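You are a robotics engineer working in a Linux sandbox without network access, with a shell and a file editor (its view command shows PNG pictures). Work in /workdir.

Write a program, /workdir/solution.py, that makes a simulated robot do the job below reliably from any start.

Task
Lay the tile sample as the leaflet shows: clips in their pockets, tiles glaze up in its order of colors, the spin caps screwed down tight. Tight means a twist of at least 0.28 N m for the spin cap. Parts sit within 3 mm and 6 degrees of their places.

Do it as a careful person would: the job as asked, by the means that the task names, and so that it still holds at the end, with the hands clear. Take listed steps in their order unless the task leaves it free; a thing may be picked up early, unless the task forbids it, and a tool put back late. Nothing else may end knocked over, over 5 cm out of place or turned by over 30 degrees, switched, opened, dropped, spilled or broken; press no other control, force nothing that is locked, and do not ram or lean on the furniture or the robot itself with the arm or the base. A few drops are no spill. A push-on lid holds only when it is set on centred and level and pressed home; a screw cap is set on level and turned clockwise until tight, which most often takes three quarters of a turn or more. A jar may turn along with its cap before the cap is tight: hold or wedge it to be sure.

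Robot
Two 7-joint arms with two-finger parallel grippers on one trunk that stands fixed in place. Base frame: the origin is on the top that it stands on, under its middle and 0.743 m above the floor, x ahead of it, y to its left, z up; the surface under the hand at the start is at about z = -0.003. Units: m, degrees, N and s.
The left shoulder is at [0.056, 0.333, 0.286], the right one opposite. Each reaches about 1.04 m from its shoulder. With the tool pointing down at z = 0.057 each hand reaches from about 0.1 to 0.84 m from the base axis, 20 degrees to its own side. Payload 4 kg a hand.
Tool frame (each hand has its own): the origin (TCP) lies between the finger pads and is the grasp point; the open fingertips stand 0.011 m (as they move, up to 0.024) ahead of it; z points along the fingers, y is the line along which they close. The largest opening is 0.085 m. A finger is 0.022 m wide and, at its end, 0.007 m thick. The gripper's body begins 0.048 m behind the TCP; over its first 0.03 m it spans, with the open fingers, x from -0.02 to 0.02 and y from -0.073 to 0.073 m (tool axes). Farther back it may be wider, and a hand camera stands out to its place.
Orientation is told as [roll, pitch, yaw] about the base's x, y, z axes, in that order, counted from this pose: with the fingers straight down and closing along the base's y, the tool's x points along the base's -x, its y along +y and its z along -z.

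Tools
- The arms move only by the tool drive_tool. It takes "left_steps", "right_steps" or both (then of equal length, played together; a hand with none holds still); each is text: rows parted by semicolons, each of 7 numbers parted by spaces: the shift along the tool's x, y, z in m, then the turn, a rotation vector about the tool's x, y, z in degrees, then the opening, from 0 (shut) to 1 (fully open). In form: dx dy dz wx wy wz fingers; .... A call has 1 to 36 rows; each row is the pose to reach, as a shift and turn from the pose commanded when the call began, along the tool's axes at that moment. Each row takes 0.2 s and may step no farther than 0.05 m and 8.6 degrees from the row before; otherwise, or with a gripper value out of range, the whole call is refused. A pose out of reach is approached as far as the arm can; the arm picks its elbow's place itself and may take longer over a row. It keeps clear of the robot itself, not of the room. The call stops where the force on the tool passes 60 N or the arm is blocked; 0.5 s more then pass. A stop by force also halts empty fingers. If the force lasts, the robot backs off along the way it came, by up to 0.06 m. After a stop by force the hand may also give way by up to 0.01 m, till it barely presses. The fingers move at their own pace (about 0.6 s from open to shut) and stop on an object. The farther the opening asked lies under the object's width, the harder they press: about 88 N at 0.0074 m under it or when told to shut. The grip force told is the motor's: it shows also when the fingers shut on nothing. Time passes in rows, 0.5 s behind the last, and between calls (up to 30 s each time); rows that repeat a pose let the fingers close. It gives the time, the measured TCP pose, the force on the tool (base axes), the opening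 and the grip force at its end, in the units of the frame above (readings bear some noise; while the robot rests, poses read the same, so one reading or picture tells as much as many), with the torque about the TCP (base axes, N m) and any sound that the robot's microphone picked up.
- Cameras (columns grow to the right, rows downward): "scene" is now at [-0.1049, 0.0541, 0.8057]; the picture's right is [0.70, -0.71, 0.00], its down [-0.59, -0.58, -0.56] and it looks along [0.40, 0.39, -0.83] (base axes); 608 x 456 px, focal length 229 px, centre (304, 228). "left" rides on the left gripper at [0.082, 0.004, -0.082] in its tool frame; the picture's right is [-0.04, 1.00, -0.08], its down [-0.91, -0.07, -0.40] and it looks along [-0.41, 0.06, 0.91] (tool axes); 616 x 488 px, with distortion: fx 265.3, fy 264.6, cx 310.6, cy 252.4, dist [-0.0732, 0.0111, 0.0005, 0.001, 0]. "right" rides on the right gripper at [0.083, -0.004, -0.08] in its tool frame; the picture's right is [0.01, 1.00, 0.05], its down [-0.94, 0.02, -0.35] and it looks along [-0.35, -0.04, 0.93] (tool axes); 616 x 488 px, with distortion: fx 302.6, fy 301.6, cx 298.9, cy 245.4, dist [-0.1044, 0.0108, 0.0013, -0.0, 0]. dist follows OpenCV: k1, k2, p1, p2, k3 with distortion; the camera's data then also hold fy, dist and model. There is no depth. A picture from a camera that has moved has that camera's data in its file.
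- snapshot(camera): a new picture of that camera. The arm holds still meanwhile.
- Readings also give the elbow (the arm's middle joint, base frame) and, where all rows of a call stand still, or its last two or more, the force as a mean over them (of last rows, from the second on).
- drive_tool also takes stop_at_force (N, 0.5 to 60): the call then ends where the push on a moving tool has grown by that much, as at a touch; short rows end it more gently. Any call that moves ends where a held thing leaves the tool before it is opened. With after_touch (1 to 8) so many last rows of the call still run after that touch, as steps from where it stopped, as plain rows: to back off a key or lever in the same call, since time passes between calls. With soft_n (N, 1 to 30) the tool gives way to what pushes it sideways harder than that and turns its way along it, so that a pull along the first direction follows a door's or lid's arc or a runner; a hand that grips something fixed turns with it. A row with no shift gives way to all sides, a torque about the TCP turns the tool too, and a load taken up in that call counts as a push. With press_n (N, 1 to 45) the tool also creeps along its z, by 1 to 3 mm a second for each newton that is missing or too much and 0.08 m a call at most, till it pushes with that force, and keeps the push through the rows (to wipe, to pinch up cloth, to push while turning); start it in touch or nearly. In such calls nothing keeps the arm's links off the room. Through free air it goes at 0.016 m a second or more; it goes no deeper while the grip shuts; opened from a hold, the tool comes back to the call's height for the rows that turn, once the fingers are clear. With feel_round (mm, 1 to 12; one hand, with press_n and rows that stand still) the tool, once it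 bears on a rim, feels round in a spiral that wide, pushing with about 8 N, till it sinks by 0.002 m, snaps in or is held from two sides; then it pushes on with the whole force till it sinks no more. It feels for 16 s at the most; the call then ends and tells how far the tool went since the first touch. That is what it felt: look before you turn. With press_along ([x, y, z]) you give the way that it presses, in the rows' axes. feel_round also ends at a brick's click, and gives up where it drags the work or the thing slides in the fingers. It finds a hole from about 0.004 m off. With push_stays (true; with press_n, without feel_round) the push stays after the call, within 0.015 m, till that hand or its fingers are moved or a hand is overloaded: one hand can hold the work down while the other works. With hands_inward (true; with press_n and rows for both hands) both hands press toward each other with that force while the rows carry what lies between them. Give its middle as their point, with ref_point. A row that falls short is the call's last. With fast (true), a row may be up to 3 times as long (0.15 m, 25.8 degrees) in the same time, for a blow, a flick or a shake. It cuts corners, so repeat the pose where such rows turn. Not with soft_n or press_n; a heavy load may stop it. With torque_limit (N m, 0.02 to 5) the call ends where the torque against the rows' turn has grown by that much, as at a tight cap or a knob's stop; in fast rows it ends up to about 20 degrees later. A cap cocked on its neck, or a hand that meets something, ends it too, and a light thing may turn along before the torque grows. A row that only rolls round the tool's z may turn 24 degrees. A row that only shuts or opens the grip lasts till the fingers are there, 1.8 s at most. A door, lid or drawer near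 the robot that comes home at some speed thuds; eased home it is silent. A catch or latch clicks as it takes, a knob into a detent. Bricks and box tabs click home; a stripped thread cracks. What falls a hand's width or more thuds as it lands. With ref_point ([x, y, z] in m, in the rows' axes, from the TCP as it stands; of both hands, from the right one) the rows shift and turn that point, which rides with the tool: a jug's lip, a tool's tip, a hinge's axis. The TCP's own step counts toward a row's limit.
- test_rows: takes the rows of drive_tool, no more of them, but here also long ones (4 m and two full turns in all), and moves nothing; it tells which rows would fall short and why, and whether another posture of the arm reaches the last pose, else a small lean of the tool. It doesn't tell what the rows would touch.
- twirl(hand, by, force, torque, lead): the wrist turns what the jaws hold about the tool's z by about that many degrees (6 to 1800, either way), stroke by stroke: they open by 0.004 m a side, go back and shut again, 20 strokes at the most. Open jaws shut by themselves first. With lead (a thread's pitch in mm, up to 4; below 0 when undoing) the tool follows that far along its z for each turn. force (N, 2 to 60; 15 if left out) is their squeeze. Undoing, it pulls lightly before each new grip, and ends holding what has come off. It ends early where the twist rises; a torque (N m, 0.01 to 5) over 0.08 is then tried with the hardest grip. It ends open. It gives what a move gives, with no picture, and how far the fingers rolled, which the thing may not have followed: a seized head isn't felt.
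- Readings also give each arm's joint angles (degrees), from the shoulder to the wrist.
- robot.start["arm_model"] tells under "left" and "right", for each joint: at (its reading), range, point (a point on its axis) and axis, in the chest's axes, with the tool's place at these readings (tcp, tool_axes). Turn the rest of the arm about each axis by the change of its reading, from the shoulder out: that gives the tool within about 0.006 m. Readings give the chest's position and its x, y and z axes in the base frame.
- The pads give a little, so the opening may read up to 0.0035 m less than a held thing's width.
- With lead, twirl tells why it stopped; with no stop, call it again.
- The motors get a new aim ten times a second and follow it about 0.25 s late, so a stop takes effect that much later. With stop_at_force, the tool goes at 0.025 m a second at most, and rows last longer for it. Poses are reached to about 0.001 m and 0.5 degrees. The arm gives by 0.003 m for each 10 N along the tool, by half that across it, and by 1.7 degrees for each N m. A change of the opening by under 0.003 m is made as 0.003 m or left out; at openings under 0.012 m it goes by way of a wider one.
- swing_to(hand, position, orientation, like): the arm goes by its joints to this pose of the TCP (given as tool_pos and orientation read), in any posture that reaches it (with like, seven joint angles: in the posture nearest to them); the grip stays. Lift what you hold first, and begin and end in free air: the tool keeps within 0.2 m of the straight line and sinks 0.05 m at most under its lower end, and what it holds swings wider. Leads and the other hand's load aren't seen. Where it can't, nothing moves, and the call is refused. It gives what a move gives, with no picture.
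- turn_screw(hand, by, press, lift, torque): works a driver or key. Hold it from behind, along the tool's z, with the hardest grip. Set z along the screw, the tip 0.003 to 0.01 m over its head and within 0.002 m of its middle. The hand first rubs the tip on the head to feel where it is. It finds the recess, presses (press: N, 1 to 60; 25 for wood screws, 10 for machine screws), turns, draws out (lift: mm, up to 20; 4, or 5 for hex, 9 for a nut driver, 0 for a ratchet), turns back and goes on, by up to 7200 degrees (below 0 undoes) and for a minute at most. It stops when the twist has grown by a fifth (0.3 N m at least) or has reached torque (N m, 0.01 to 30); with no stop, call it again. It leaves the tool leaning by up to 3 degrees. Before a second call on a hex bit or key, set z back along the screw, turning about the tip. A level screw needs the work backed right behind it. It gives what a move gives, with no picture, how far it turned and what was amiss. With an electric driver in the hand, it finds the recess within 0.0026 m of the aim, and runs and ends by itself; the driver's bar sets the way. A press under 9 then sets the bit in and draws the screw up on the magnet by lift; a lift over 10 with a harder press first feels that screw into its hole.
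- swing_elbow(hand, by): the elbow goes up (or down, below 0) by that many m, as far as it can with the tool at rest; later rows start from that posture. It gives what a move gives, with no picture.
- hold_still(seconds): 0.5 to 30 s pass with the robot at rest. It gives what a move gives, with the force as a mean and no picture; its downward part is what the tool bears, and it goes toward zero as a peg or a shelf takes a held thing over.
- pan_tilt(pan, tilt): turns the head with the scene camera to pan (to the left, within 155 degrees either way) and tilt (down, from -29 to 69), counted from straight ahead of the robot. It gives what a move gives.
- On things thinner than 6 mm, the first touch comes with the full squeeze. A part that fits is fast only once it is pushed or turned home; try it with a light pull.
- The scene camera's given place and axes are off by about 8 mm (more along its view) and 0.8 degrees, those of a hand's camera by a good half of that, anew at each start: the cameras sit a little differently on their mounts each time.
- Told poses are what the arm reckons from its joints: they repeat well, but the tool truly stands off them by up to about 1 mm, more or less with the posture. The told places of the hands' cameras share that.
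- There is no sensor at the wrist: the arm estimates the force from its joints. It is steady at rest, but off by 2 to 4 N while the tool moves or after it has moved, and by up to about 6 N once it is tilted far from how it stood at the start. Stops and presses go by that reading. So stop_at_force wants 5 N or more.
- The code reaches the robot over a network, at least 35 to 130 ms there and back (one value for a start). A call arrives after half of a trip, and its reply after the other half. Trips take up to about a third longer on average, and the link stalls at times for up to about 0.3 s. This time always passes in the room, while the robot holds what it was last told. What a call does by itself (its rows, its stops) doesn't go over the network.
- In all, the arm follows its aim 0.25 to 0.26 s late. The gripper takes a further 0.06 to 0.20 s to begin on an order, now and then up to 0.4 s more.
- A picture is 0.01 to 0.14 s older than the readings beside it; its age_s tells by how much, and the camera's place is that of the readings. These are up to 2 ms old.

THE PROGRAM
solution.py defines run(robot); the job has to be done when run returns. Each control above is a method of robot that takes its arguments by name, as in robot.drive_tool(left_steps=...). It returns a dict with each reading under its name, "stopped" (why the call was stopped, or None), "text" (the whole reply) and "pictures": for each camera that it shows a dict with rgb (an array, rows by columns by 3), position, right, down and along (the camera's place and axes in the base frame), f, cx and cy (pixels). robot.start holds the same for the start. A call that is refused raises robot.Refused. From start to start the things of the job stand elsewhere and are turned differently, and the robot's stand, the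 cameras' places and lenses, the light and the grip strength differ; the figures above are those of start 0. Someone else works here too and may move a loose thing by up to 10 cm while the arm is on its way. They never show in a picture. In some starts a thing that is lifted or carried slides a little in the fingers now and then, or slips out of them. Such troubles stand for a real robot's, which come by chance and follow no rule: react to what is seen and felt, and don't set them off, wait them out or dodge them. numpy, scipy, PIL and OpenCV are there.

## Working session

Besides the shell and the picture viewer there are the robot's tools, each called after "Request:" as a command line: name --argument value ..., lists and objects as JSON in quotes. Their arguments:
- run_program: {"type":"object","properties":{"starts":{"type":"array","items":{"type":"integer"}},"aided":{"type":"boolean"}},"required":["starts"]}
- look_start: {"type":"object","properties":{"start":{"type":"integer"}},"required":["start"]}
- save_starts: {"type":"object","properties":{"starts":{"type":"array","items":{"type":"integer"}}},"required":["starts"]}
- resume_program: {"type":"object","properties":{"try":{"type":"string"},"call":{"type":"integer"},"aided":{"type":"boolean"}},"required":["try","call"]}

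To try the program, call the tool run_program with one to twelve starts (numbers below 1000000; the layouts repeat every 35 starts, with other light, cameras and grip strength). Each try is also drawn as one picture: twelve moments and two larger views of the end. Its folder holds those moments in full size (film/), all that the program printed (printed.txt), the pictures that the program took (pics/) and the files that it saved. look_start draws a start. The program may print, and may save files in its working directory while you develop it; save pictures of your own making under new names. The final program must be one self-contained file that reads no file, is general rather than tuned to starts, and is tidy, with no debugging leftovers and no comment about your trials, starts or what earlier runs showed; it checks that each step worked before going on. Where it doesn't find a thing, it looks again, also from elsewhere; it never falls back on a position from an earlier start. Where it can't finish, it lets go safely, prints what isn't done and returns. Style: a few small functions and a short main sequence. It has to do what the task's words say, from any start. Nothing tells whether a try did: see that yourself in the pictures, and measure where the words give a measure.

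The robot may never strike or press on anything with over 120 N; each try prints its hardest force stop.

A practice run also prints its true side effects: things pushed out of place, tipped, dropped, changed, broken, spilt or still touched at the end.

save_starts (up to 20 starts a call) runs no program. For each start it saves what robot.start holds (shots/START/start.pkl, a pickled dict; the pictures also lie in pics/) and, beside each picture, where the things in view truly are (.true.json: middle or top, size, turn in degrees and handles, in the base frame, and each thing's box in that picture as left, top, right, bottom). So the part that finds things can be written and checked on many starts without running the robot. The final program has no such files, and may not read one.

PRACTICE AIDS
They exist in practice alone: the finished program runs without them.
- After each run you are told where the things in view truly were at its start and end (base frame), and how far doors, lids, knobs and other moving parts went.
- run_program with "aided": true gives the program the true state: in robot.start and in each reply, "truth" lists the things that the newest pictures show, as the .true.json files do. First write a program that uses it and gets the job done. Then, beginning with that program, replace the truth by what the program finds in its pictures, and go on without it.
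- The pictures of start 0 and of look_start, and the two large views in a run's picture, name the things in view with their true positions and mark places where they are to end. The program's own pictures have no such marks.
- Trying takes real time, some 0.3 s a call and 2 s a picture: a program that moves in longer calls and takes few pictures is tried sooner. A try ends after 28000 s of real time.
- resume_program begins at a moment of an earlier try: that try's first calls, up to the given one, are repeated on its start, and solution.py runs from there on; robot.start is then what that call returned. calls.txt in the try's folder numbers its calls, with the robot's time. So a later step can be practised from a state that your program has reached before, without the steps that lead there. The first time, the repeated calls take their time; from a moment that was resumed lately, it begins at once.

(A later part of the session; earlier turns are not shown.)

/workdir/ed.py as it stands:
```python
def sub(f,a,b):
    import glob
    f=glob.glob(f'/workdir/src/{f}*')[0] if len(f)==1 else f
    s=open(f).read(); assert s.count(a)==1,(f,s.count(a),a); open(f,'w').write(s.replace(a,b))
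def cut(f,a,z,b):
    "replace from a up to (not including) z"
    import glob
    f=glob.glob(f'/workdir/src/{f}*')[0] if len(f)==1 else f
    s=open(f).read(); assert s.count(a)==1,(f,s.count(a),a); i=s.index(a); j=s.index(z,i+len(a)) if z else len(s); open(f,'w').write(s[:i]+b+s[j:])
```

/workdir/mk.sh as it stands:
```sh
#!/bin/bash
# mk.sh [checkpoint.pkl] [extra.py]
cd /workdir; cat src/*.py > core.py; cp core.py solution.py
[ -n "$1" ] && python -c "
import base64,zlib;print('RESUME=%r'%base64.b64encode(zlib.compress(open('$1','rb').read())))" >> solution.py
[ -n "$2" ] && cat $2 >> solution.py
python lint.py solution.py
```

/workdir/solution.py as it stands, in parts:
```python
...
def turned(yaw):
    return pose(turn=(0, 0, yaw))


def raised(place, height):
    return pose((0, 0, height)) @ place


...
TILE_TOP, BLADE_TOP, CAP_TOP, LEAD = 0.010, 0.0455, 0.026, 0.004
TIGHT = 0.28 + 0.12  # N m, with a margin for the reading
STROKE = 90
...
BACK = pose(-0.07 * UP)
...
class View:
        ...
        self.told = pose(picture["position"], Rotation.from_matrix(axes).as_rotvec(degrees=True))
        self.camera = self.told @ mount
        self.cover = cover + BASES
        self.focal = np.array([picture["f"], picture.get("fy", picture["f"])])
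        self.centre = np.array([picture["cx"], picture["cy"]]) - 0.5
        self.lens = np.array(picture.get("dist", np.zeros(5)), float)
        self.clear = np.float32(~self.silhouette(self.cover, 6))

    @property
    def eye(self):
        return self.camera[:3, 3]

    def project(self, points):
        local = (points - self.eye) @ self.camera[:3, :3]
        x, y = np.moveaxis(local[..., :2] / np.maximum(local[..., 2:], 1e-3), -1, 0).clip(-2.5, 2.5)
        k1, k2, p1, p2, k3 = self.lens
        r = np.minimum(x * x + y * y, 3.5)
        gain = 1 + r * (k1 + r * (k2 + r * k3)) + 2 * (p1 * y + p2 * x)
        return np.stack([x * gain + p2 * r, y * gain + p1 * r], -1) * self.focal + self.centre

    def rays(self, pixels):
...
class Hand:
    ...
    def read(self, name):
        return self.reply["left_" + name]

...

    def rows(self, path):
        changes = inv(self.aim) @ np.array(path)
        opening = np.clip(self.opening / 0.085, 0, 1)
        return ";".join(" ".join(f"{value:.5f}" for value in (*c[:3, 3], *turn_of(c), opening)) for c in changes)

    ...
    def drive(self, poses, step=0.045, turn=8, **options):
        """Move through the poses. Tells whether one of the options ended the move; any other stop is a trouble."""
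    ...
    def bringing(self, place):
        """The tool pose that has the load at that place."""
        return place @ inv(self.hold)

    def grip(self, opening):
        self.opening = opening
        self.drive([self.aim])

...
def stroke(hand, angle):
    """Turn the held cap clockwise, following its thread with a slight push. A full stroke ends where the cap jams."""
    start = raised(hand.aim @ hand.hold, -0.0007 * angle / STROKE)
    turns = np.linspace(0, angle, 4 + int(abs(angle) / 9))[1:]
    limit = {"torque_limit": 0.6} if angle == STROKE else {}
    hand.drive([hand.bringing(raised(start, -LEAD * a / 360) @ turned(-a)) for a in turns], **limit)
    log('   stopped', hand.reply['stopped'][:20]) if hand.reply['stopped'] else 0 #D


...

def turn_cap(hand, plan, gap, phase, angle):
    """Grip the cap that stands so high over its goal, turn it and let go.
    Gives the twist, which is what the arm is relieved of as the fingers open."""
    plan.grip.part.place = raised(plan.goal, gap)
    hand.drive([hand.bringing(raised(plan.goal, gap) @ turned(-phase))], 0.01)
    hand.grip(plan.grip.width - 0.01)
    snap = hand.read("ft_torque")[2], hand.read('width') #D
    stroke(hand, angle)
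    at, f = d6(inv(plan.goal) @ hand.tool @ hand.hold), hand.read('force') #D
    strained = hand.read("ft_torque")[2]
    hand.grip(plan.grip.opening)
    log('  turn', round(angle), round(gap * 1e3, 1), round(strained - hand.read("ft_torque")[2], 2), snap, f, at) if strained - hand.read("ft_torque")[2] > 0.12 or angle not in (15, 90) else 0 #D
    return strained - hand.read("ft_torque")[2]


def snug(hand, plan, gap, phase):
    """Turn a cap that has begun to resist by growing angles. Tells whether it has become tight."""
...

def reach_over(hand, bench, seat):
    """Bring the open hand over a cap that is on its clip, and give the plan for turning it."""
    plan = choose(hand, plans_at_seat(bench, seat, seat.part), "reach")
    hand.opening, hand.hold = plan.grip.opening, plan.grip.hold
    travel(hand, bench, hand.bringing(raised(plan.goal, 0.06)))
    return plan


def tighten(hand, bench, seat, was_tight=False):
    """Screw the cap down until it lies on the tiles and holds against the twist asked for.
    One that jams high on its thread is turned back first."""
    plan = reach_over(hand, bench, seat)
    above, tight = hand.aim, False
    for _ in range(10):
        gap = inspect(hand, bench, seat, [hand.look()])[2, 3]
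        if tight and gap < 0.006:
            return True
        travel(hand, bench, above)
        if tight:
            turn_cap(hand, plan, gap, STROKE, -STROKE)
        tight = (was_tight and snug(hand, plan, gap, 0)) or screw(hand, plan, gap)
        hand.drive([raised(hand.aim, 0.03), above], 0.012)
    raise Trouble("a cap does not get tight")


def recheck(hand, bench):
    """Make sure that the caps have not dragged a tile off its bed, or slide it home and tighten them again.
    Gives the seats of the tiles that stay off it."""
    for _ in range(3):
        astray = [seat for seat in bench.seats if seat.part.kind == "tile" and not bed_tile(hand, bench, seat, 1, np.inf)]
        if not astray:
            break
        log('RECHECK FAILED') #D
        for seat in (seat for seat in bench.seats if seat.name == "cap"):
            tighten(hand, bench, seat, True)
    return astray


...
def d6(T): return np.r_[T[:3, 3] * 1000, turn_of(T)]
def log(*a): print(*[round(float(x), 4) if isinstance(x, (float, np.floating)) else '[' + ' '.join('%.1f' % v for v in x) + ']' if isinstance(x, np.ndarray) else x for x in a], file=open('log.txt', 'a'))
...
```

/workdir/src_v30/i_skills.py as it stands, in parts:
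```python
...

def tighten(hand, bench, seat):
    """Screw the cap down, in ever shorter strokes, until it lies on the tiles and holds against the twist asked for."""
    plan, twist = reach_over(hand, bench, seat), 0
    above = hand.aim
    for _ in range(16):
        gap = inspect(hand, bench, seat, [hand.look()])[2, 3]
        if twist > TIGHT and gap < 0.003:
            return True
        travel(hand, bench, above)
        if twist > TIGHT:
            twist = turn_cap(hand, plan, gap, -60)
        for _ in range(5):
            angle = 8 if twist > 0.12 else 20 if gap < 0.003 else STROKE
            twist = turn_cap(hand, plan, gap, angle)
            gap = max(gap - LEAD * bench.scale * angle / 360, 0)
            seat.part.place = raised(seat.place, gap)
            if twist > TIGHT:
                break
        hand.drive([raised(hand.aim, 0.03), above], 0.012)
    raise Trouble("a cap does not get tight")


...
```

Request:
run_program --starts '[32,16,6,9,0,30,2,4,7,10]' --aided true

```text
start 32: the program ran to its end; ended at 1833 s after 1463 calls; force stops 0; side effects: none; picture: runs/032_start32/film.png
truly, at the start (base frame, m): green sample tile middle [0.26, 0.582, 0.002], turned 111.0 degrees; white sample tile middle [0.441, 0.568, 0.002], turned 92.0 degrees; orange sample tile middle [0.539, 0.549, 0.002], turned -94.0 degrees; blue sample tile middle [0.353, 0.532, 0.002], turned -101.0 degrees; leveling clip middle [0.435, 0.078, 0.019], turned 178.0 degrees; leveling clip middle [0.177, 0.259, 0.019], turned -24.0 degrees; leveling clip middle [0.204, 0.195, 0.019], turned 29.0 degrees; spin cap middle [0.385, -0.045, 0.01], turned 128.0 degrees; spin cap middle [0.44, 0.186, 0.01], turned 142.0 degrees; spin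 cap middle [0.236, -0.001, 0.01], turned -170.0 degrees; gooseneck spout middle [0.461, -0.093, 0.105], turned 175.0 degrees; soap pump middle [0.355, -0.116, 0.042], turned -165.0 degrees; blue valve cartridge middle [0.291, -0.131, 0.036], turned -95.0 degrees; red valve cartridge middle [0.232, -0.125, 0.036], turned -95.0 degrees; tile leaflet middle [0.629, 0.195, 0.125], turned -98.0 degrees
truly, at the end (base frame, m): green sample tile middle [0.464, 0.31, 0.016], turned 85.0 degrees; white sample tile middle [0.415, 0.314, 0.016], turned 86.0 degrees; orange sample tile middle [0.364, 0.319, 0.016], turned -96.0 degrees; blue sample tile middle [0.315, 0.324, 0.016], turned -95.0 degrees; leveling clip middle [0.443, 0.349, 0.03], turned -98.0 degrees; leveling clip middle [0.343, 0.358, 0.03], turned 82.0 degrees; leveling clip middle [0.386, 0.279, 0.03], turned -98.0 degrees; spin cap middle [0.343, 0.358, 0.032], turned -127.0 degrees; spin cap middle [0.386, 0.279, 0.032], turned -148.0 degrees; spin cap middle [0.443, 0.349, 0.032], turned -26.0 degrees; tile leaflet middle [0.629, 0.195, 0.125], turned -98.0 degrees; spout ring middle [0.195, -0.664, 0.008], turned -95.0 degrees; trim bell middle [0.285, -0.673, 0.015], turned -95.0 degrees; trim bell middle [0.374, -0.682, 0.015], turned -95.0 degrees
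Looking again, as stopped in row 8 (left hand): the held thing left the tool; the commanded pose is now the measured one.
Looking again, as the cap is not where it was.
The tile sample is laid and the caps are tight.

start 16: the program ran to its end; ended at 1761 s after 1285 calls; force stops 0; side effects: none; picture: runs/032_start16/film.png
truly, at the start (base frame, m): green sample tile middle [0.5, 0.583, -0.001], turned -93.0 degrees; white sample tile middle [0.351, 0.562, -0.001], turned -101.0 degrees; orange sample tile middle [0.16, 0.588, -0.001], turned 75.0 degrees; blue sample tile middle [0.43, 0.584, -0.001], turned -91.0 degrees; leveling clip middle [0.206, 0.354, 0.017], turned 163.0 degrees; leveling clip middle [0.143, 0.297, 0.017], turned 139.0 degrees; leveling clip middle [0.193, 0.146, 0.017], turned -76.0 degrees; spin cap middle [0.457, 0.068, 0.007], turned -26.0 degrees; spin cap middle [0.385, 0.203, 0.007], turned -77.0 degrees; spin cap middle [0.162, 0.237, 0.007], turned -134.0 degrees; gooseneck spout middle [0.438, -0.062, 0.102], turned 175.0 degrees; soap pump middle [0.333, -0.086, 0.039], turned -165.0 degrees; blue valve cartridge middle [0.269, -0.102, 0.033], turned -95.0 degrees; tile leaflet middle [0.63, 0.324, 0.131], turned -95.0 degrees; red valve cartridge middle [0.209, -0.097, 0.033], turned -95.0 degrees; bonnet nut middle [0.233, -0.201, 0.002], turned -112.0 degrees
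truly, at the end (base frame, m): green sample tile middle [0.441, 0.34, 0.014], turned -95.0 degrees; white sample tile middle [0.388, 0.345, 0.014], turned -94.0 degrees; orange sample tile middle [0.337, 0.349, 0.014], turned 84.0 degrees; blue sample tile middle [0.284, 0.354, 0.014], turned -94.0 degrees; leveling clip middle [0.313, 0.39, 0.029], turned -98.0 degrees; leveling clip middle [0.418, 0.381, 0.029], turned 82.0 degrees; spin cap middle [0.359, 0.308, 0.031], turned -37.0 degrees; spin cap middle [0.418, 0.381, 0.031], turned -3.0 degrees; spin cap middle [0.313, 0.39, 0.031], turned -17.0 degrees; tile leaflet middle [0.63, 0.324, 0.131], turned -95.0 degrees; trim bell middle [0.268, -0.644, 0.01], turned -95.0 degrees; spout ring middle [0.179, -0.636, 0.005], turned -95.0 degrees; trim bell middle [0.358, -0.651, 0.01], turned -95.0 degrees
Looking again, as the clip is not where it was.
Looking again, as stopped in row 6 (left hand): the held thing left the tool; the commanded pose is now the measured one.
The tile sample is laid and the caps are tight.

start 6: the program ran to its end; ended at 1822 s after 1384 calls; force stops 0; side effects: none; picture: runs/032_start6/film.png
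truly, at the start (base frame, m): green sample tile middle [0.103, 0.061, 0.004], turned 71.0 degrees; white sample tile middle [0.372, 0.157, 0.004], turned -99.0 degrees; orange sample tile middle [0.262, 0.192, 0.004], turned 178.0 degrees; blue sample tile middle [0.466, 0.234, 0.004], turned 76.0 degrees; leveling clip middle [0.258, -0.142, 0.021], turned 129.0 degrees; leveling clip middle [0.354, -0.174, 0.021], turned 42.0 degrees; leveling clip middle [0.291, -0.207, 0.021], turned 136.0 degrees; spin cap middle [0.04, -0.192, 0.011], turned -113.0 degrees; spin cap middle [0.188, -0.161, 0.011], turned 97.0 degrees; spin cap middle [0.401, -0.241, 0.011], turned 51.0 degrees; tile leaflet middle [0.584, -0.027, 0.133], turned -95.0 degrees; gooseneck spout middle [0.394, -0.414, 0.107], turned 175.0 degrees; soap pump middle [0.289, -0.439, 0.044], turned -165.0 degrees; blue valve cartridge middle [0.225, -0.455, 0.038], turned -95.0 degrees
truly, at the end (base frame, m): green sample tile middle [0.392, -0.012, 0.018], turned -94.0 degrees; white sample tile middle [0.342, -0.007, 0.018], turned -94.0 degrees; orange sample tile middle [0.29, -0.004, 0.018], turned 84.0 degrees; blue sample tile middle [0.241, 0.0, 0.018], turned -94.0 degrees; leveling clip middle [0.37, 0.028, 0.032], turned 82.0 degrees; leveling clip middle [0.269, 0.036, 0.032], turned 83.0 degrees; leveling clip middle [0.314, -0.043, 0.032], turned 83.0 degrees; spin cap middle [0.314, -0.043, 0.035], turned -47.0 degrees; spin cap middle [0.37, 0.028, 0.035], turned -141.0 degrees; spin cap middle [0.269, 0.036, 0.035], turned 158.0 degrees; tile leaflet middle [0.584, -0.027, 0.133], turned -95.0 degrees; gooseneck spout middle [0.394, -0.414, 0.107], turned 175.0 degrees; soap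 pump middle [0.289, -0.439, 0.044], turned -165.0 degrees; bonnet nut middle [0.136, -0.576, 0.007], turned -52.0 degrees; blue valve cartridge middle [0.225, -0.455, 0.038], turned -95.0 degrees; red valve cartridge middle [0.166, -0.45, 0.038], turned -95.0 degrees
Looking again, as there is no clear way for the hand.
The tile sample is laid and the caps are tight.

start 9: the program ran to its end; ended at 1638 s after 1216 calls; force stops 0; side effects: none; picture: runs/032_start9/film.png
truly, at the start (base frame, m): green sample tile middle [0.276, 0.598, 0.005], turned -82.0 degrees; white sample tile middle [0.069, 0.55, 0.005], turned -138.0 degrees; orange sample tile middle [0.349, 0.597, 0.005], turned 94.0 degrees; blue sample tile middle [0.436, 0.618, 0.005], turned 93.0 degrees; leveling clip middle [0.274, 0.143, 0.023], turned 19.0 degrees; leveling clip middle [0.183, 0.476, 0.023], turned -56.0 degrees; leveling clip middle [0.218, 0.228, 0.023], turned 161.0 degrees; spin cap middle [0.047, 0.234, 0.013], turned 109.0 degrees; spin cap middle [0.412, 0.166, 0.013], turned -21.0 degrees; spin cap middle [0.182, 0.113, 0.013], turned -44.0 degrees; gooseneck spout middle [0.436, -0.042, 0.107], turned -179.0 degrees; soap pump middle [0.334, -0.076, 0.044], turned -159.0 degrees; blue valve cartridge middle [0.272, -0.098, 0.038], turned -89.0 degrees; red valve cartridge middle [0.212, -0.099, 0.038], turned -89.0 degrees; bonnet nut middle [0.262, -0.233, 0.007], turned -49.0 degrees; tile leaflet middle [0.59, 0.36, 0.138], turned -89.0 degrees
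truly, at the end (base frame, m): green sample tile middle [0.404, 0.358, 0.019], turned -89.0 degrees; white sample tile middle [0.349, 0.358, 0.019], turned -88.0 degrees; orange sample tile middle [0.294, 0.357, 0.019], turned 90.0 degrees; blue sample tile middle [0.239, 0.357, 0.019], turned 91.0 degrees; leveling clip middle [0.376, 0.399, 0.035], turned 88.0 degrees; leveling clip middle [0.266, 0.398, 0.035], turned -90.0 degrees; leveling clip middle [0.322, 0.316, 0.035], turned -92.0 degrees; spin cap middle [0.266, 0.398, 0.038], turned -113.0 degrees; spin cap middle [0.376, 0.399, 0.038], turned 5.0 degrees; spin cap middle [0.322, 0.316, 0.038], turned -2.0 degrees; tile leaflet middle [0.59, 0.36, 0.138], turned -89.0 degrees; spout ring middle [0.233, -0.639, 0.009], turned -89.0 degrees; trim bell middle [0.323, -0.638, 0.016], turned -89.0 degrees; trim bell middle [0.413, -0.637, 0.016], turned -89.0 degrees
The tile sample is laid and the caps are tight.

start 0: the program ran to its end; ended at 1760 s after 1214 calls; force stops 0; side effects: none; picture: runs/032_start0/film.png
truly, at the start (base frame, m): green sample tile middle [0.208, 0.692, 0.002], turned -88.0 degrees; white sample tile middle [-0.005, 0.583, 0.002], turned -177.0 degrees; orange sample tile middle [0.372, 0.689, 0.002], turned -95.0 degrees; blue sample tile middle [0.295, 0.692, 0.002], turned -98.0 degrees; leveling clip middle [0.386, 0.299, 0.022], turned -160.0 degrees; leveling clip middle [-0.007, 0.4, 0.022], turned 52.0 degrees; leveling clip middle [0.199, 0.234, 0.022], turned 102.0 degrees; spin cap middle [0.191, 0.097, 0.011], turned -142.0 degrees; spin cap middle [0.263, 0.219, 0.011], turned -19.0 degrees; spin cap middle [0.329, 0.234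, 0.011], turned 97.0 degrees; gooseneck spout middle [0.412, 0.052, 0.104], turned -175.0 degrees; soap pump middle [0.313, 0.011, 0.042], turned -155.0 degrees; blue valve cartridge middle [0.252, -0.016, 0.036], turned -85.0 degrees; red valve cartridge middle [0.193, -0.021, 0.036], turned -85.0 degrees; bonnet nut middle [0.228, -0.095, 0.005], turned -92.0 degrees; faucet leaflet middle [0.598, -0.262, 0.137], turned -85.0 degrees
truly, at the end (base frame, m): green sample tile middle [0.355, 0.45, 0.018], turned -85.0 degrees; white sample tile middle [0.298, 0.445, 0.018], turned 96.0 degrees; orange sample tile middle [0.24, 0.439, 0.018], turned -86.0 degrees; blue sample tile middle [0.182, 0.435, 0.018], turned -85.0 degrees; leveling clip middle [0.322, 0.49, 0.035], turned -87.0 degrees; leveling clip middle [0.207, 0.48, 0.035], turned -86.0 degrees; leveling clip middle [0.272, 0.399, 0.035], turned 92.0 degrees; spin cap middle [0.207, 0.48, 0.037], turned -177.0 degrees; spin cap middle [0.272, 0.399, 0.037], turned -149.0 degrees; spin cap middle [0.322, 0.49, 0.037], turned -10.0 degrees; tile leaflet middle [0.536, 0.465, 0.137], turned -85.0 degrees; spout ring middle [0.254, -0.558, 0.007], turned -85.0 degrees; trim bell middle [0.343, -0.55, 0.014], turned -85.0 degrees
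Looking again, as the clip is not where it was.
The tile sample is laid and the caps are tight.

start 30: the program ran to its end; ended at 1859 s after 1320 calls; force stops 0; side effects: none; picture: runs/032_start30/film.png
truly, at the start (base frame, m): green sample tile middle [0.558, 0.688, 0.002], turned 162.0 degrees; white sample tile middle [0.26, 0.614, 0.002], turned -139.0 degrees; orange sample tile middle [0.059, 0.629, 0.002], turned -151.0 degrees; blue sample tile middle [0.409, 0.643, 0.002], turned -85.0 degrees; leveling clip middle [0.076, 0.185, 0.019], turned -102.0 degrees; leveling clip middle [0.119, 0.425, 0.019], turned 96.0 degrees; leveling clip middle [0.196, 0.3, 0.019], turned 144.0 degrees; spin cap middle [0.372, 0.229, 0.009], turned -16.0 degrees; spin cap middle [0.289, 0.3, 0.009], turned -58.0 degrees; spin cap middle [0.365, 0.092, 0.009], turned -107.0 degrees; gooseneck spout middle [0.425, 0.003, 0.104], turned 177.0 degrees; soap pump middle [0.32, -0.024, 0.042], turned -163.0 degrees; blue valve cartridge middle [0.257, -0.042, 0.036], turned -93.0 degrees; red valve cartridge middle [0.197, -0.039, 0.036], turned -93.0 degrees; bonnet nut middle [0.187, -0.137, 0.005], turned -94.0 degrees; faucet leaflet middle [0.566, -0.334, 0.121], turned -93.0 degrees
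truly, at the end (base frame, m): green sample tile middle [0.413, 0.406, 0.015], turned -93.0 degrees; white sample tile middle [0.362, 0.408, 0.015], turned -91.0 degrees; orange sample tile middle [0.31, 0.411, 0.015], turned -94.0 degrees; blue sample tile middle [0.26, 0.414, 0.015], turned -93.0 degrees; leveling clip middle [0.287, 0.45, 0.03], turned -96.0 degrees; leveling clip middle [0.334, 0.372, 0.03], turned 84.0 degrees; leveling clip middle [0.389, 0.445, 0.03], turned -96.0 degrees; spin cap middle [0.389, 0.445, 0.033], turned 130.0 degrees; spin cap middle [0.334, 0.372, 0.033], turned 2.0 degrees; spin cap middle [0.287, 0.45, 0.033], turned -61.0 degrees; tile leaflet middle [0.583, 0.399, 0.121], turned -94.0 degrees; trim bell middle [0.274, -0.584, 0.013], turned -93.0 degrees; spout ring middle [0.184, -0.579, 0.007], turned -93.0 degrees; trim bell middle [0.364, -0.588, 0.013], turned -93.0 degrees
Looking again, as stopped in row 18 (left hand): the held thing left the tool; the commanded pose is now the measured one.
The tile sample is laid and the caps are tight.

start 2: the program ran to its end; ended at 1641 s after 1198 calls; force stops 0; side effects: none; picture: runs/032_start2/film.png
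truly, at the start (base frame, m): green sample tile middle [0.534, 0.27, 0.001], turned -160.0 degrees; white sample tile middle [0.149, 0.264, 0.001], turned 74.0 degrees; orange sample tile middle [0.279, 0.287, 0.001], turned 65.0 degrees; blue sample tile middle [0.4, 0.2, 0.001], turned -104.0 degrees; leveling clip middle [0.203, 0.0, 0.017], turned 119.0 degrees; leveling clip middle [0.181, -0.11, 0.017], turned 23.0 degrees; leveling clip middle [0.454, -0.232, 0.017], turned 105.0 degrees; spin cap middle [0.337, -0.137, 0.008], turned 58.0 degrees; spin cap middle [0.137, -0.042, 0.008], turned -13.0 degrees; spin cap middle [0.298, -0.277, 0.008], turned 63.0 degrees; tile leaflet middle [0.63, -0.017, 0.125], turned -95.0 degrees; gooseneck spout middle [0.436, -0.402, 0.103], turned 175.0 degrees; soap pump middle [0.33, -0.425, 0.041], turned -165.0 degrees; blue valve cartridge middle [0.266, -0.44, 0.035], turned -95.0 degrees
truly, at the end (base frame, m): green sample tile middle [0.438, 0.001, 0.014], turned 85.0 degrees; white sample tile middle [0.389, 0.005, 0.014], turned 86.0 degrees; orange sample tile middle [0.338, 0.01, 0.014], turned -96.0 degrees; blue sample tile middle [0.288, 0.015, 0.014], turned -95.0 degrees; leveling clip middle [0.416, 0.04, 0.029], turned 82.0 degrees; leveling clip middle [0.36, -0.03, 0.029], turned 81.0 degrees; leveling clip middle [0.316, 0.05, 0.029], turned 81.0 degrees; spin cap middle [0.416, 0.04, 0.031], turned -11.0 degrees; spin cap middle [0.36, -0.03, 0.031], turned -155.0 degrees; spin cap middle [0.316, 0.05, 0.031], turned -10.0 degrees; tile leaflet middle [0.63, -0.017, 0.125], turned -95.0 degrees; bonnet nut middle [0.198, -0.582, 0.004], turned -98.0 degrees; gooseneck spout middle [0.436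, -0.402, 0.103], turned 175.0 degrees; soap pump middle [0.33, -0.425, 0.041], turned -165.0 degrees; red valve cartridge middle [0.207, -0.435, 0.035], turned -95.0 degrees; blue valve cartridge middle [0.266, -0.44, 0.035], turned -95.0 degrees
The tile sample is laid and the caps are tight.

start 4: the program ran to its end; ended at 1612 s after 1114 calls; force stops 0; side effects: none; picture: runs/032_start4/film.png
truly, at the start (base frame, m): green sample tile middle [0.117, 0.241, 0.003], turned -3.0 degrees; white sample tile middle [0.271, 0.312, 0.003], turned -81.0 degrees; orange sample tile middle [0.363, 0.307, 0.003], turned -94.0 degrees; blue sample tile middle [0.434, 0.277, 0.003], turned 85.0 degrees; leveling clip middle [0.188, -0.172, 0.022], turned 124.0 degrees; leveling clip middle [0.33, -0.229, 0.022], turned -111.0 degrees; leveling clip middle [0.139, 0.045, 0.022], turned 63.0 degrees; spin cap middle [0.446, -0.16, 0.011], turned 123.0 degrees; spin cap middle [0.434, -0.069, 0.011], turned 6.0 degrees; spin cap middle [0.252, -0.174, 0.011], turned -128.0 degrees; tile leaflet middle [0.592, 0.078, 0.137], turned -87.0 degrees; gooseneck spout middle [0.455, -0.331, 0.105], turned -177.0 degrees; soap pump middle [0.354, -0.369, 0.043], turned -157.0 degrees; blue valve cartridge middle [0.293, -0.393, 0.037], turned -87.0 degrees
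truly, at the end (base frame, m): green sample tile middle [0.408, 0.068, 0.018], turned -87.0 degrees; white sample tile middle [0.352, 0.065, 0.018], turned -86.0 degrees; orange sample tile middle [0.296, 0.062, 0.018], turned -88.0 degrees; blue sample tile middle [0.24, 0.059, 0.018], turned 93.0 degrees; leveling clip middle [0.378, 0.108, 0.034], turned 90.0 degrees; leveling clip middle [0.326, 0.022, 0.034], turned -90.0 degrees; leveling clip middle [0.266, 0.102, 0.034], turned 90.0 degrees; spin cap middle [0.266, 0.102, 0.037], turned 112.0 degrees; spin cap middle [0.378, 0.108, 0.037], turned -14.0 degrees; spin cap middle [0.326, 0.022, 0.037], turned -120.0 degrees; tile leaflet middle [0.592, 0.078, 0.137], turned -87.0 degrees; bonnet nut middle [0.221, -0.542, 0.006], turned -51.0 degrees; red valve cartridge middle [0.233, -0.397, 0.037], turned -87.0 degrees; blue valve cartridge middle [0.293, -0.393, 0.037], turned -87.0 degrees
The tile sample is laid and the caps are tight.

start 7: the program ran to its end; ended at 1755 s after 1349 calls; force stops 0; side effects: none; picture: runs/032_start7/film.png
truly, at the start (base frame, m): green sample tile middle [0.342, 0.318, 0.0], turned -92.0 degrees; white sample tile middle [0.13, 0.172, 0.0], turned 33.0 degrees; orange sample tile middle [0.52, 0.243, 0.0], turned -108.0 degrees; blue sample tile middle [0.425, 0.268, 0.0], turned -92.0 degrees; leveling clip middle [0.229, -0.184, 0.016], turned 179.0 degrees; leveling clip middle [0.224, 0.029, 0.016], turned 27.0 degrees; leveling clip middle [0.357, -0.186, 0.016], turned -68.0 degrees; spin cap middle [0.076, -0.131, 0.007], turned 49.0 degrees; spin cap middle [0.283, -0.056, 0.007], turned 162.0 degrees; spin cap middle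 [0.252, -0.098, 0.007], turned -172.0 degrees; gooseneck spout middle [0.426, -0.372, 0.103], turned 173.0 degrees; tile leaflet middle [0.641, -0.007, 0.121], turned -97.0 degrees; soap pump middle [0.32, -0.392, 0.04], turned -167.0 degrees; blue valve cartridge middle [0.256, -0.407, 0.034], turned -97.0 degrees; red valve cartridge middle [0.196, -0.4, 0.034], turned -97.0 degrees
truly, at the end (base frame, m): green sample tile middle [0.437, 0.03, 0.013], turned -97.0 degrees; white sample tile middle [0.387, 0.036, 0.013], turned -96.0 degrees; orange sample tile middle [0.338, 0.042, 0.013], turned 83.0 degrees; blue sample tile middle [0.289, 0.047, 0.013], turned -96.0 degrees; leveling clip middle [0.416, 0.07, 0.028], turned 82.0 degrees; leveling clip middle [0.317, 0.081, 0.028], turned -100.0 degrees; leveling clip middle [0.358, 0.002, 0.028], turned -99.0 degrees; spin cap middle [0.358, 0.002, 0.03], turned -94.0 degrees; spin cap middle [0.317, 0.081, 0.03], turned 40.0 degrees; spin cap middle [0.416, 0.07, 0.03], turned 46.0 degrees; tile leaflet middle [0.641, -0.007, 0.121], turned -97.0 degrees; bonnet nut middle [0.136, -0.506, 0.003], turned -39.0 degrees; gooseneck spout middle [0.426, -0.372, 0.103], turned 173.0 degrees; soap pump middle [0.32, -0.392, 0.04], turned -167.0 degrees; red valve cartridge middle [0.196, -0.4, 0.034], turned -97.0 degrees; blue valve cartridge middle [0.256, -0.407, 0.034], turned -97.0 degrees
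The tile sample is laid and the caps are tight.

start 10: the program ran to its end; ended at 1854 s after 1333 calls; force stops 0; side effects: none; picture: runs/032_start10/film.png
truly, at the start (base frame, m): green sample tile middle [0.393, 0.268, -0.002], turned 97.0 degrees; white sample tile middle [0.46, 0.283, -0.002], turned -83.0 degrees; orange sample tile middle [0.3, 0.321, -0.002], turned 72.0 degrees; blue sample tile middle [0.112, 0.238, -0.002], turned -172.0 degrees; leveling clip middle [0.216, -0.067, 0.015], turned -172.0 degrees; leveling clip middle [0.321, -0.134, 0.015], turned -153.0 degrees; leveling clip middle [0.202, -0.155, 0.015], turned 27.0 degrees; spin cap middle [0.16, 0.082, 0.006], turned -157.0 degrees; spin cap middle [0.306, -0.223, 0.006], turned 24.0 degrees; spin cap middle [0.389, -0.186, 0.006], turned -118.0 degrees; gooseneck spout middle [0.506, -0.297, 0.101], turned -174.0 degrees; tile leaflet middle [0.621, 0.135, 0.12], turned -83.0 degrees; soap pump middle [0.408, -0.341, 0.038], turned -154.0 degrees; blue valve cartridge middle [0.348, -0.369, 0.032], turned -84.0 degrees; red valve cartridge middle [0.289, -0.376, 0.032], turned -84.0 degrees; bonnet nut middle [0.342, -0.5, 0.001], turned -114.0 degrees
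truly, at the end (base frame, m): green sample tile middle [0.429, 0.097, 0.012], turned 96.0 degrees; white sample tile middle [0.378, 0.092, 0.012], turned -83.0 degrees; orange sample tile middle [0.328, 0.087, 0.012], turned -85.0 degrees; blue sample tile middle [0.278, 0.08, 0.012], turned 97.0 degrees; leveling clip middle [0.399, 0.132, 0.027], turned 94.0 degrees; leveling clip middle [0.298, 0.121, 0.027], turned 93.0 degrees; leveling clip middle [0.357, 0.052, 0.027], turned 93.0 degrees; spin cap middle [0.399, 0.132, 0.029], turned -30.0 degrees; spin cap middle [0.357, 0.052, 0.029], turned 128.0 degrees; spin cap middle [0.298, 0.121, 0.029], turned -20.0 degrees; tile leaflet middle [0.621, 0.135, 0.12], turned -83.0 degrees; bonnet nut middle [0.342, -0.5, 0.001], turned -114.0 degrees
Looking again, as stopped in row 23 (left hand): the held thing left the tool; the commanded pose is now the measured one.
Looking again, as stopped in row 7 (left hand): the held thing left the tool; the commanded pose is now the measured one.
The tile sample is laid and the caps are tight.
```

```bash
cd /workdir && for s in 32 16 6 9 0 30 2 4 7 10; do echo "== $s"; grep -E "  turn|stopped|PLAN reach|TROUBLE|RUBBED|RECHECK|unreach" runs/032_start$s/log.txt | awk '/PLAN reach/{printf "\n  R:"; next} /  turn/{printf " %s/%s/%s", $2,$3,$4; next} /^   stopped/{printf " S"; next} /^   !/{next} {printf "\n  %s", substr($0,1,130)}'; echo; done; grep -h -i "turned back" -r runs/030*/*.txt runs/030*/*.json 2>/dev/null | head -3; ls runs/032_start0 | grep -v cp_
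```

```text
== 32

  TROUBLE stopped in row 8 (left hand): the held thing left the tool; the commanded pose is now the measured one 705.2
  R: 15/2.2/0.16 15/0.0/0.22 5/0.0/0.18 10/0.0/0.46
  R: 15/0.0/0.19 5/0.0/0.38 10/0.0/0.54
    unreachable (row 17: joint 6, 7 at its end (1 is at the shoulder); short by 0.005 m and 52.0 degrees; another posture of t 18
  TROUBLE the cap is not where it was 1356.8
    unreachable (row 17: joint 6, 7 at its end (1 is at the shoulder); short by 0.006 m and 60.0 degrees; another posture of t 16
  R: 90/5.6/0.15 15/0.0/0.43
== 16

  TROUBLE the clip is not where it was 237.0
    unreachable (row 19: joint 6, 7 at its end (1 is at the shoulder); short by 0.001 m and 13.0 degrees; another posture of t 1
  TROUBLE stopped in row 6 (left hand): the held thing left the tool; the commanded pose is now the measured one 604.2
  R: 15/2.5/0.13 15/0.0/0.25 5/0.0/0.28 10/0.0/0.66
  R: 15/0.1/0.43
  R: 15/1.2/0.13 15/0.5/0.16 15/0.4/0.37 5/0.2/0.4
== 6

  TROUBLE there is no clear way for the hand 423.5
  R: 90/15.2/0.18 15/0.0/0.32 5/0.0/0.37 10/0.0/0.35 15/0.0/0.53
  R: 90/16.4/0.18 5/15.4/0.03 90/13.4/0.16 90/12.4/0.16 15/0.6/0.13 15/0.1/0.15 15/0.0/0.51
  R: 15/0.4/0.47
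== 9

    unreachable (row 20: joint 6, 7 at its end (1 is at the shoulder); short by 0.001 m and 7.0 degrees; another posture of th 2
  R: 15/0.0/0.12 15/0.0/0.78
  R: 15/0.0/0.34 5/0.0/0.31 10/0.0/0.44
  R: 90/13.5/0.17 90/11.5/0.14 15/0.0/0.42
== 0

  TROUBLE the clip is not where it was 249.2
    unreachable (row 19: the arm would meet the robot's body; short by 0.005 m and 106.0 degrees; another posture of the arm r 3
  R: 90/3.4/0.14 15/1.1/0.67
  R: 90/12.3/0.18 15/0.3/0.94
  R: 90/16.9/0.13 90/3.1/0.14 15/0.6/0.4 5/0.5/0.5
== 30

  TROUBLE stopped in row 18 (left hand): the held thing left the tool; the commanded pose is now the measured one 398.9
    RUBBED [0.1 2.8 -0.0] [0.6, -6.2, 9.8]
  R: 15/2.1/0.15 15/1.4/0.12 15/0.0/0.44
  R: 90/7.9/0.12 15/0.0/0.36 5/0.0/0.41
    unreachable (row 15: joint 6, 7 at its end (1 is at the shoulder); short by 0.003 m and 11.0 degrees; another posture of t 5
  R: 15/2.1/0.23 5/2.0/0.02 15/0.0/0.28 5/0.0/0.32 10/0.0/0.32 15/0.0/1.02
== 2

  R: 15/0.0/0.17 15/0.0/0.47
  R: 15/0.6/0.2 5/0.4/0.31 10/0.4/0.3 15/0.4/0.64
  R: 90/8.6/0.13 15/0.0/0.14 15/0.0/0.55
== 4

  R: 15/0.9/0.3 5/0.8/0.37 10/0.8/0.72
  R: 15/1.2/0.49
  R: 15/0.7/0.63
== 7

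    unreachable (row 5: the arm would meet the other arm; short by 0.005 m and 3.0 degrees; another posture of the arm reaches 22
  R: 15/2.4/0.13 15/1.6/0.14 15/1.4/0.37 5/1.2/0.05 15/0.0/0.45
  R: 90/12.0/0.2 5/11.0/0.02 90/11.0/0.19 5/10.0/0.02 90/9.0/0.16 90/8.0/0.13 15/0.0/0.47
  R: 90/12.2/0.22 5/11.2/0.02 90/6.9/0.19 5/5.9/-0.06 15/1.4/0.16 15/0.6/0.21 5/0.4/-0.04 15/0.0/0.29 5/0.0/0.29 10/0.0/0.49
== 10

  TROUBLE stopped in row 23 (left hand): the held thing left the tool; the commanded pose is now the measured one 242.3
  TROUBLE stopped in row 7 (left hand): the held thing left the tool; the commanded pose is now the measured one 400.7
    RUBBED [-0.4 -2.1 -0.0] [-0.4, 1.4, 10.9]
  R: 90/7.7/0.16 90/6.7/0.2 5/5.7/0.02 15/0.9/0.13 15/0.0/0.6
  R: 15/0.1/0.31 5/0.0/0.67
  R: 15/0.4/0.17 15/0.2/0.9
calls.txt
film
film.png
log.txt
looks.txt
pics
printed.txt
solution.py
```

View /workdir/runs/032_start2/film.png

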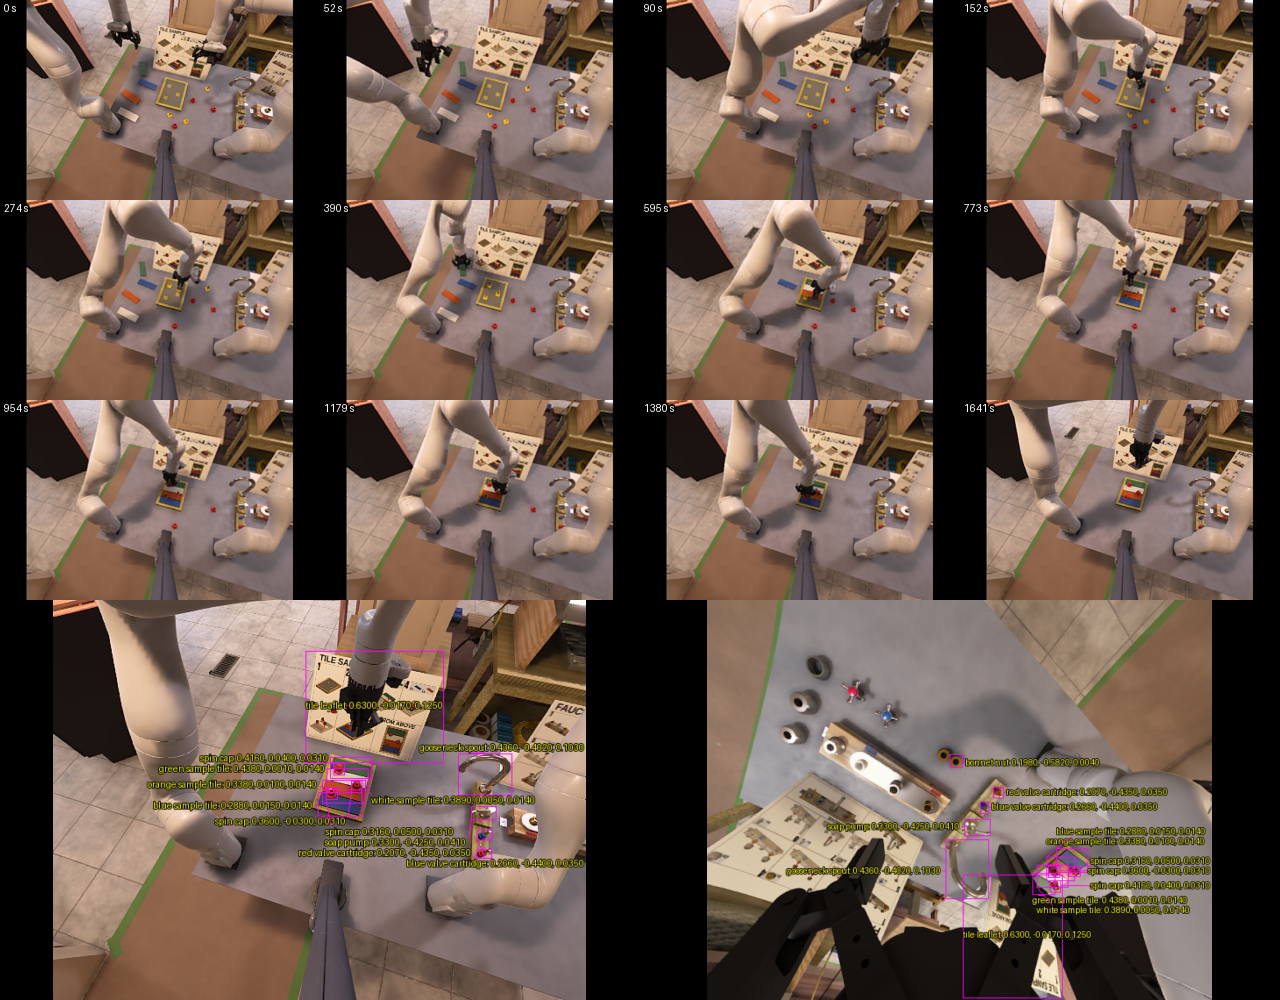

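```bash
cd /workdir && cp -r src src_v32 && cat > e4.py <<'EOF'
from ed import *
sub('f','''    def rows(self, path):''','''    @property
    def twist(self):
        return self.read("ft_torque")[2]

    def rows(self, path):''')
sub('i','4 + int(abs(angle) / 9)','2 + int(abs(angle) / 7.5)')
cut('i','def turn_cap(','def reach_over','''def turn_cap(hand, plan, gap, phase, steps, limit):
    """Grip the cap that stands so high over its goal, turn it step by step until the twist passes the limit, and let go.
    Gives the angle turned and the twist at the end, which is what the arm is relieved of as the fingers open."""
    plan.grip.part.place = raised(plan.goal, gap)
    hand.drive([hand.bringing(raised(plan.goal, gap) @ turned(run_up - phase)) for run_up in (4, 4, 0)], 0.01)
    free, angle = hand.twist, 0
    hand.grip(plan.grip.width - 0.01)
    trace = [hand.twist - free] #D
    for step in steps:
        stroke(hand, step)
        angle += step
        trace.append(hand.twist - free) #D
        if hand.twist - free > limit:
            break
    at, f = d6(inv(plan.goal) @ hand.tool @ hand.hold), hand.read('force') #D
    strained = hand.twist
    hand.grip(plan.grip.opening)
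    log('  turn', round(angle), round(gap * 1e3, 1), round(strained - hand.twist, 2), '|', *[round(100 * t) for t in trace], f, at) #D
    return angle, strained - hand.twist


def screw(hand, plan, gap):
    """Give the cap some strokes, in small steps near the tiles. Tells whether it has held tight in two in a row."""
    done, last, limit = 0, 0, TIGHT
    for _ in range(6 if gap > 0.006 else 18):
        steps = [STROKE] if gap > 0.003 else [3.75] * 12
        angle, twist = turn_cap(hand, plan, gap, done % 45, steps, limit)
        if min(last, twist) >= TIGHT:
            return True
        limit += 0.07 * (angle < sum(steps) and twist < TIGHT)
        done, last, gap = done + angle, twist, max(gap - LEAD * angle / 360, 0)
    return False


''')
sub('i','def tighten(hand, bench, seat, was_tight=False):','def tighten(hand, bench, seat):')
sub('i','''            turn_cap(hand, plan, gap, STROKE, -STROKE)
        tight = (was_tight and snug(hand, plan, gap, 0)) or screw(hand, plan, gap)''','''            turn_cap(hand, plan, gap, STROKE, [-STROKE], np.inf)
        tight = screw(hand, plan, gap)''')
sub('i','tighten(hand, bench, seat, True)','tighten(hand, bench, seat)')
EOF
python e4.py; cat > x_back.py <<'EOF'
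_work = work
def work(hand, bench):
    _work(hand, bench)
    log('TURN BACK TEST')
    for seat in [s for s in bench.seats if s.name == 'cap']:
        plan = reach_over(hand, bench, seat); above = hand.aim
        turn_cap(hand, plan, 0, STROKE, [-4] * 8 + [-58], np.inf)
        hand.drive([raised(hand.aim, 0.03), above], 0.012)
EOF
./mk.sh "" x_back.py; tail -9 solution.py
```

```text
def prelude(hand, bench): pass
_work = work
def work(hand, bench):
    _work(hand, bench)
    log('TURN BACK TEST')
    for seat in [s for s in bench.seats if s.name == 'cap']:
        plan = reach_over(hand, bench, seat); above = hand.aim
        turn_cap(hand, plan, 0, STROKE, [-4] * 8 + [-58], np.inf)
        hand.drive([raised(hand.aim, 0.03), above], 0.012)
```

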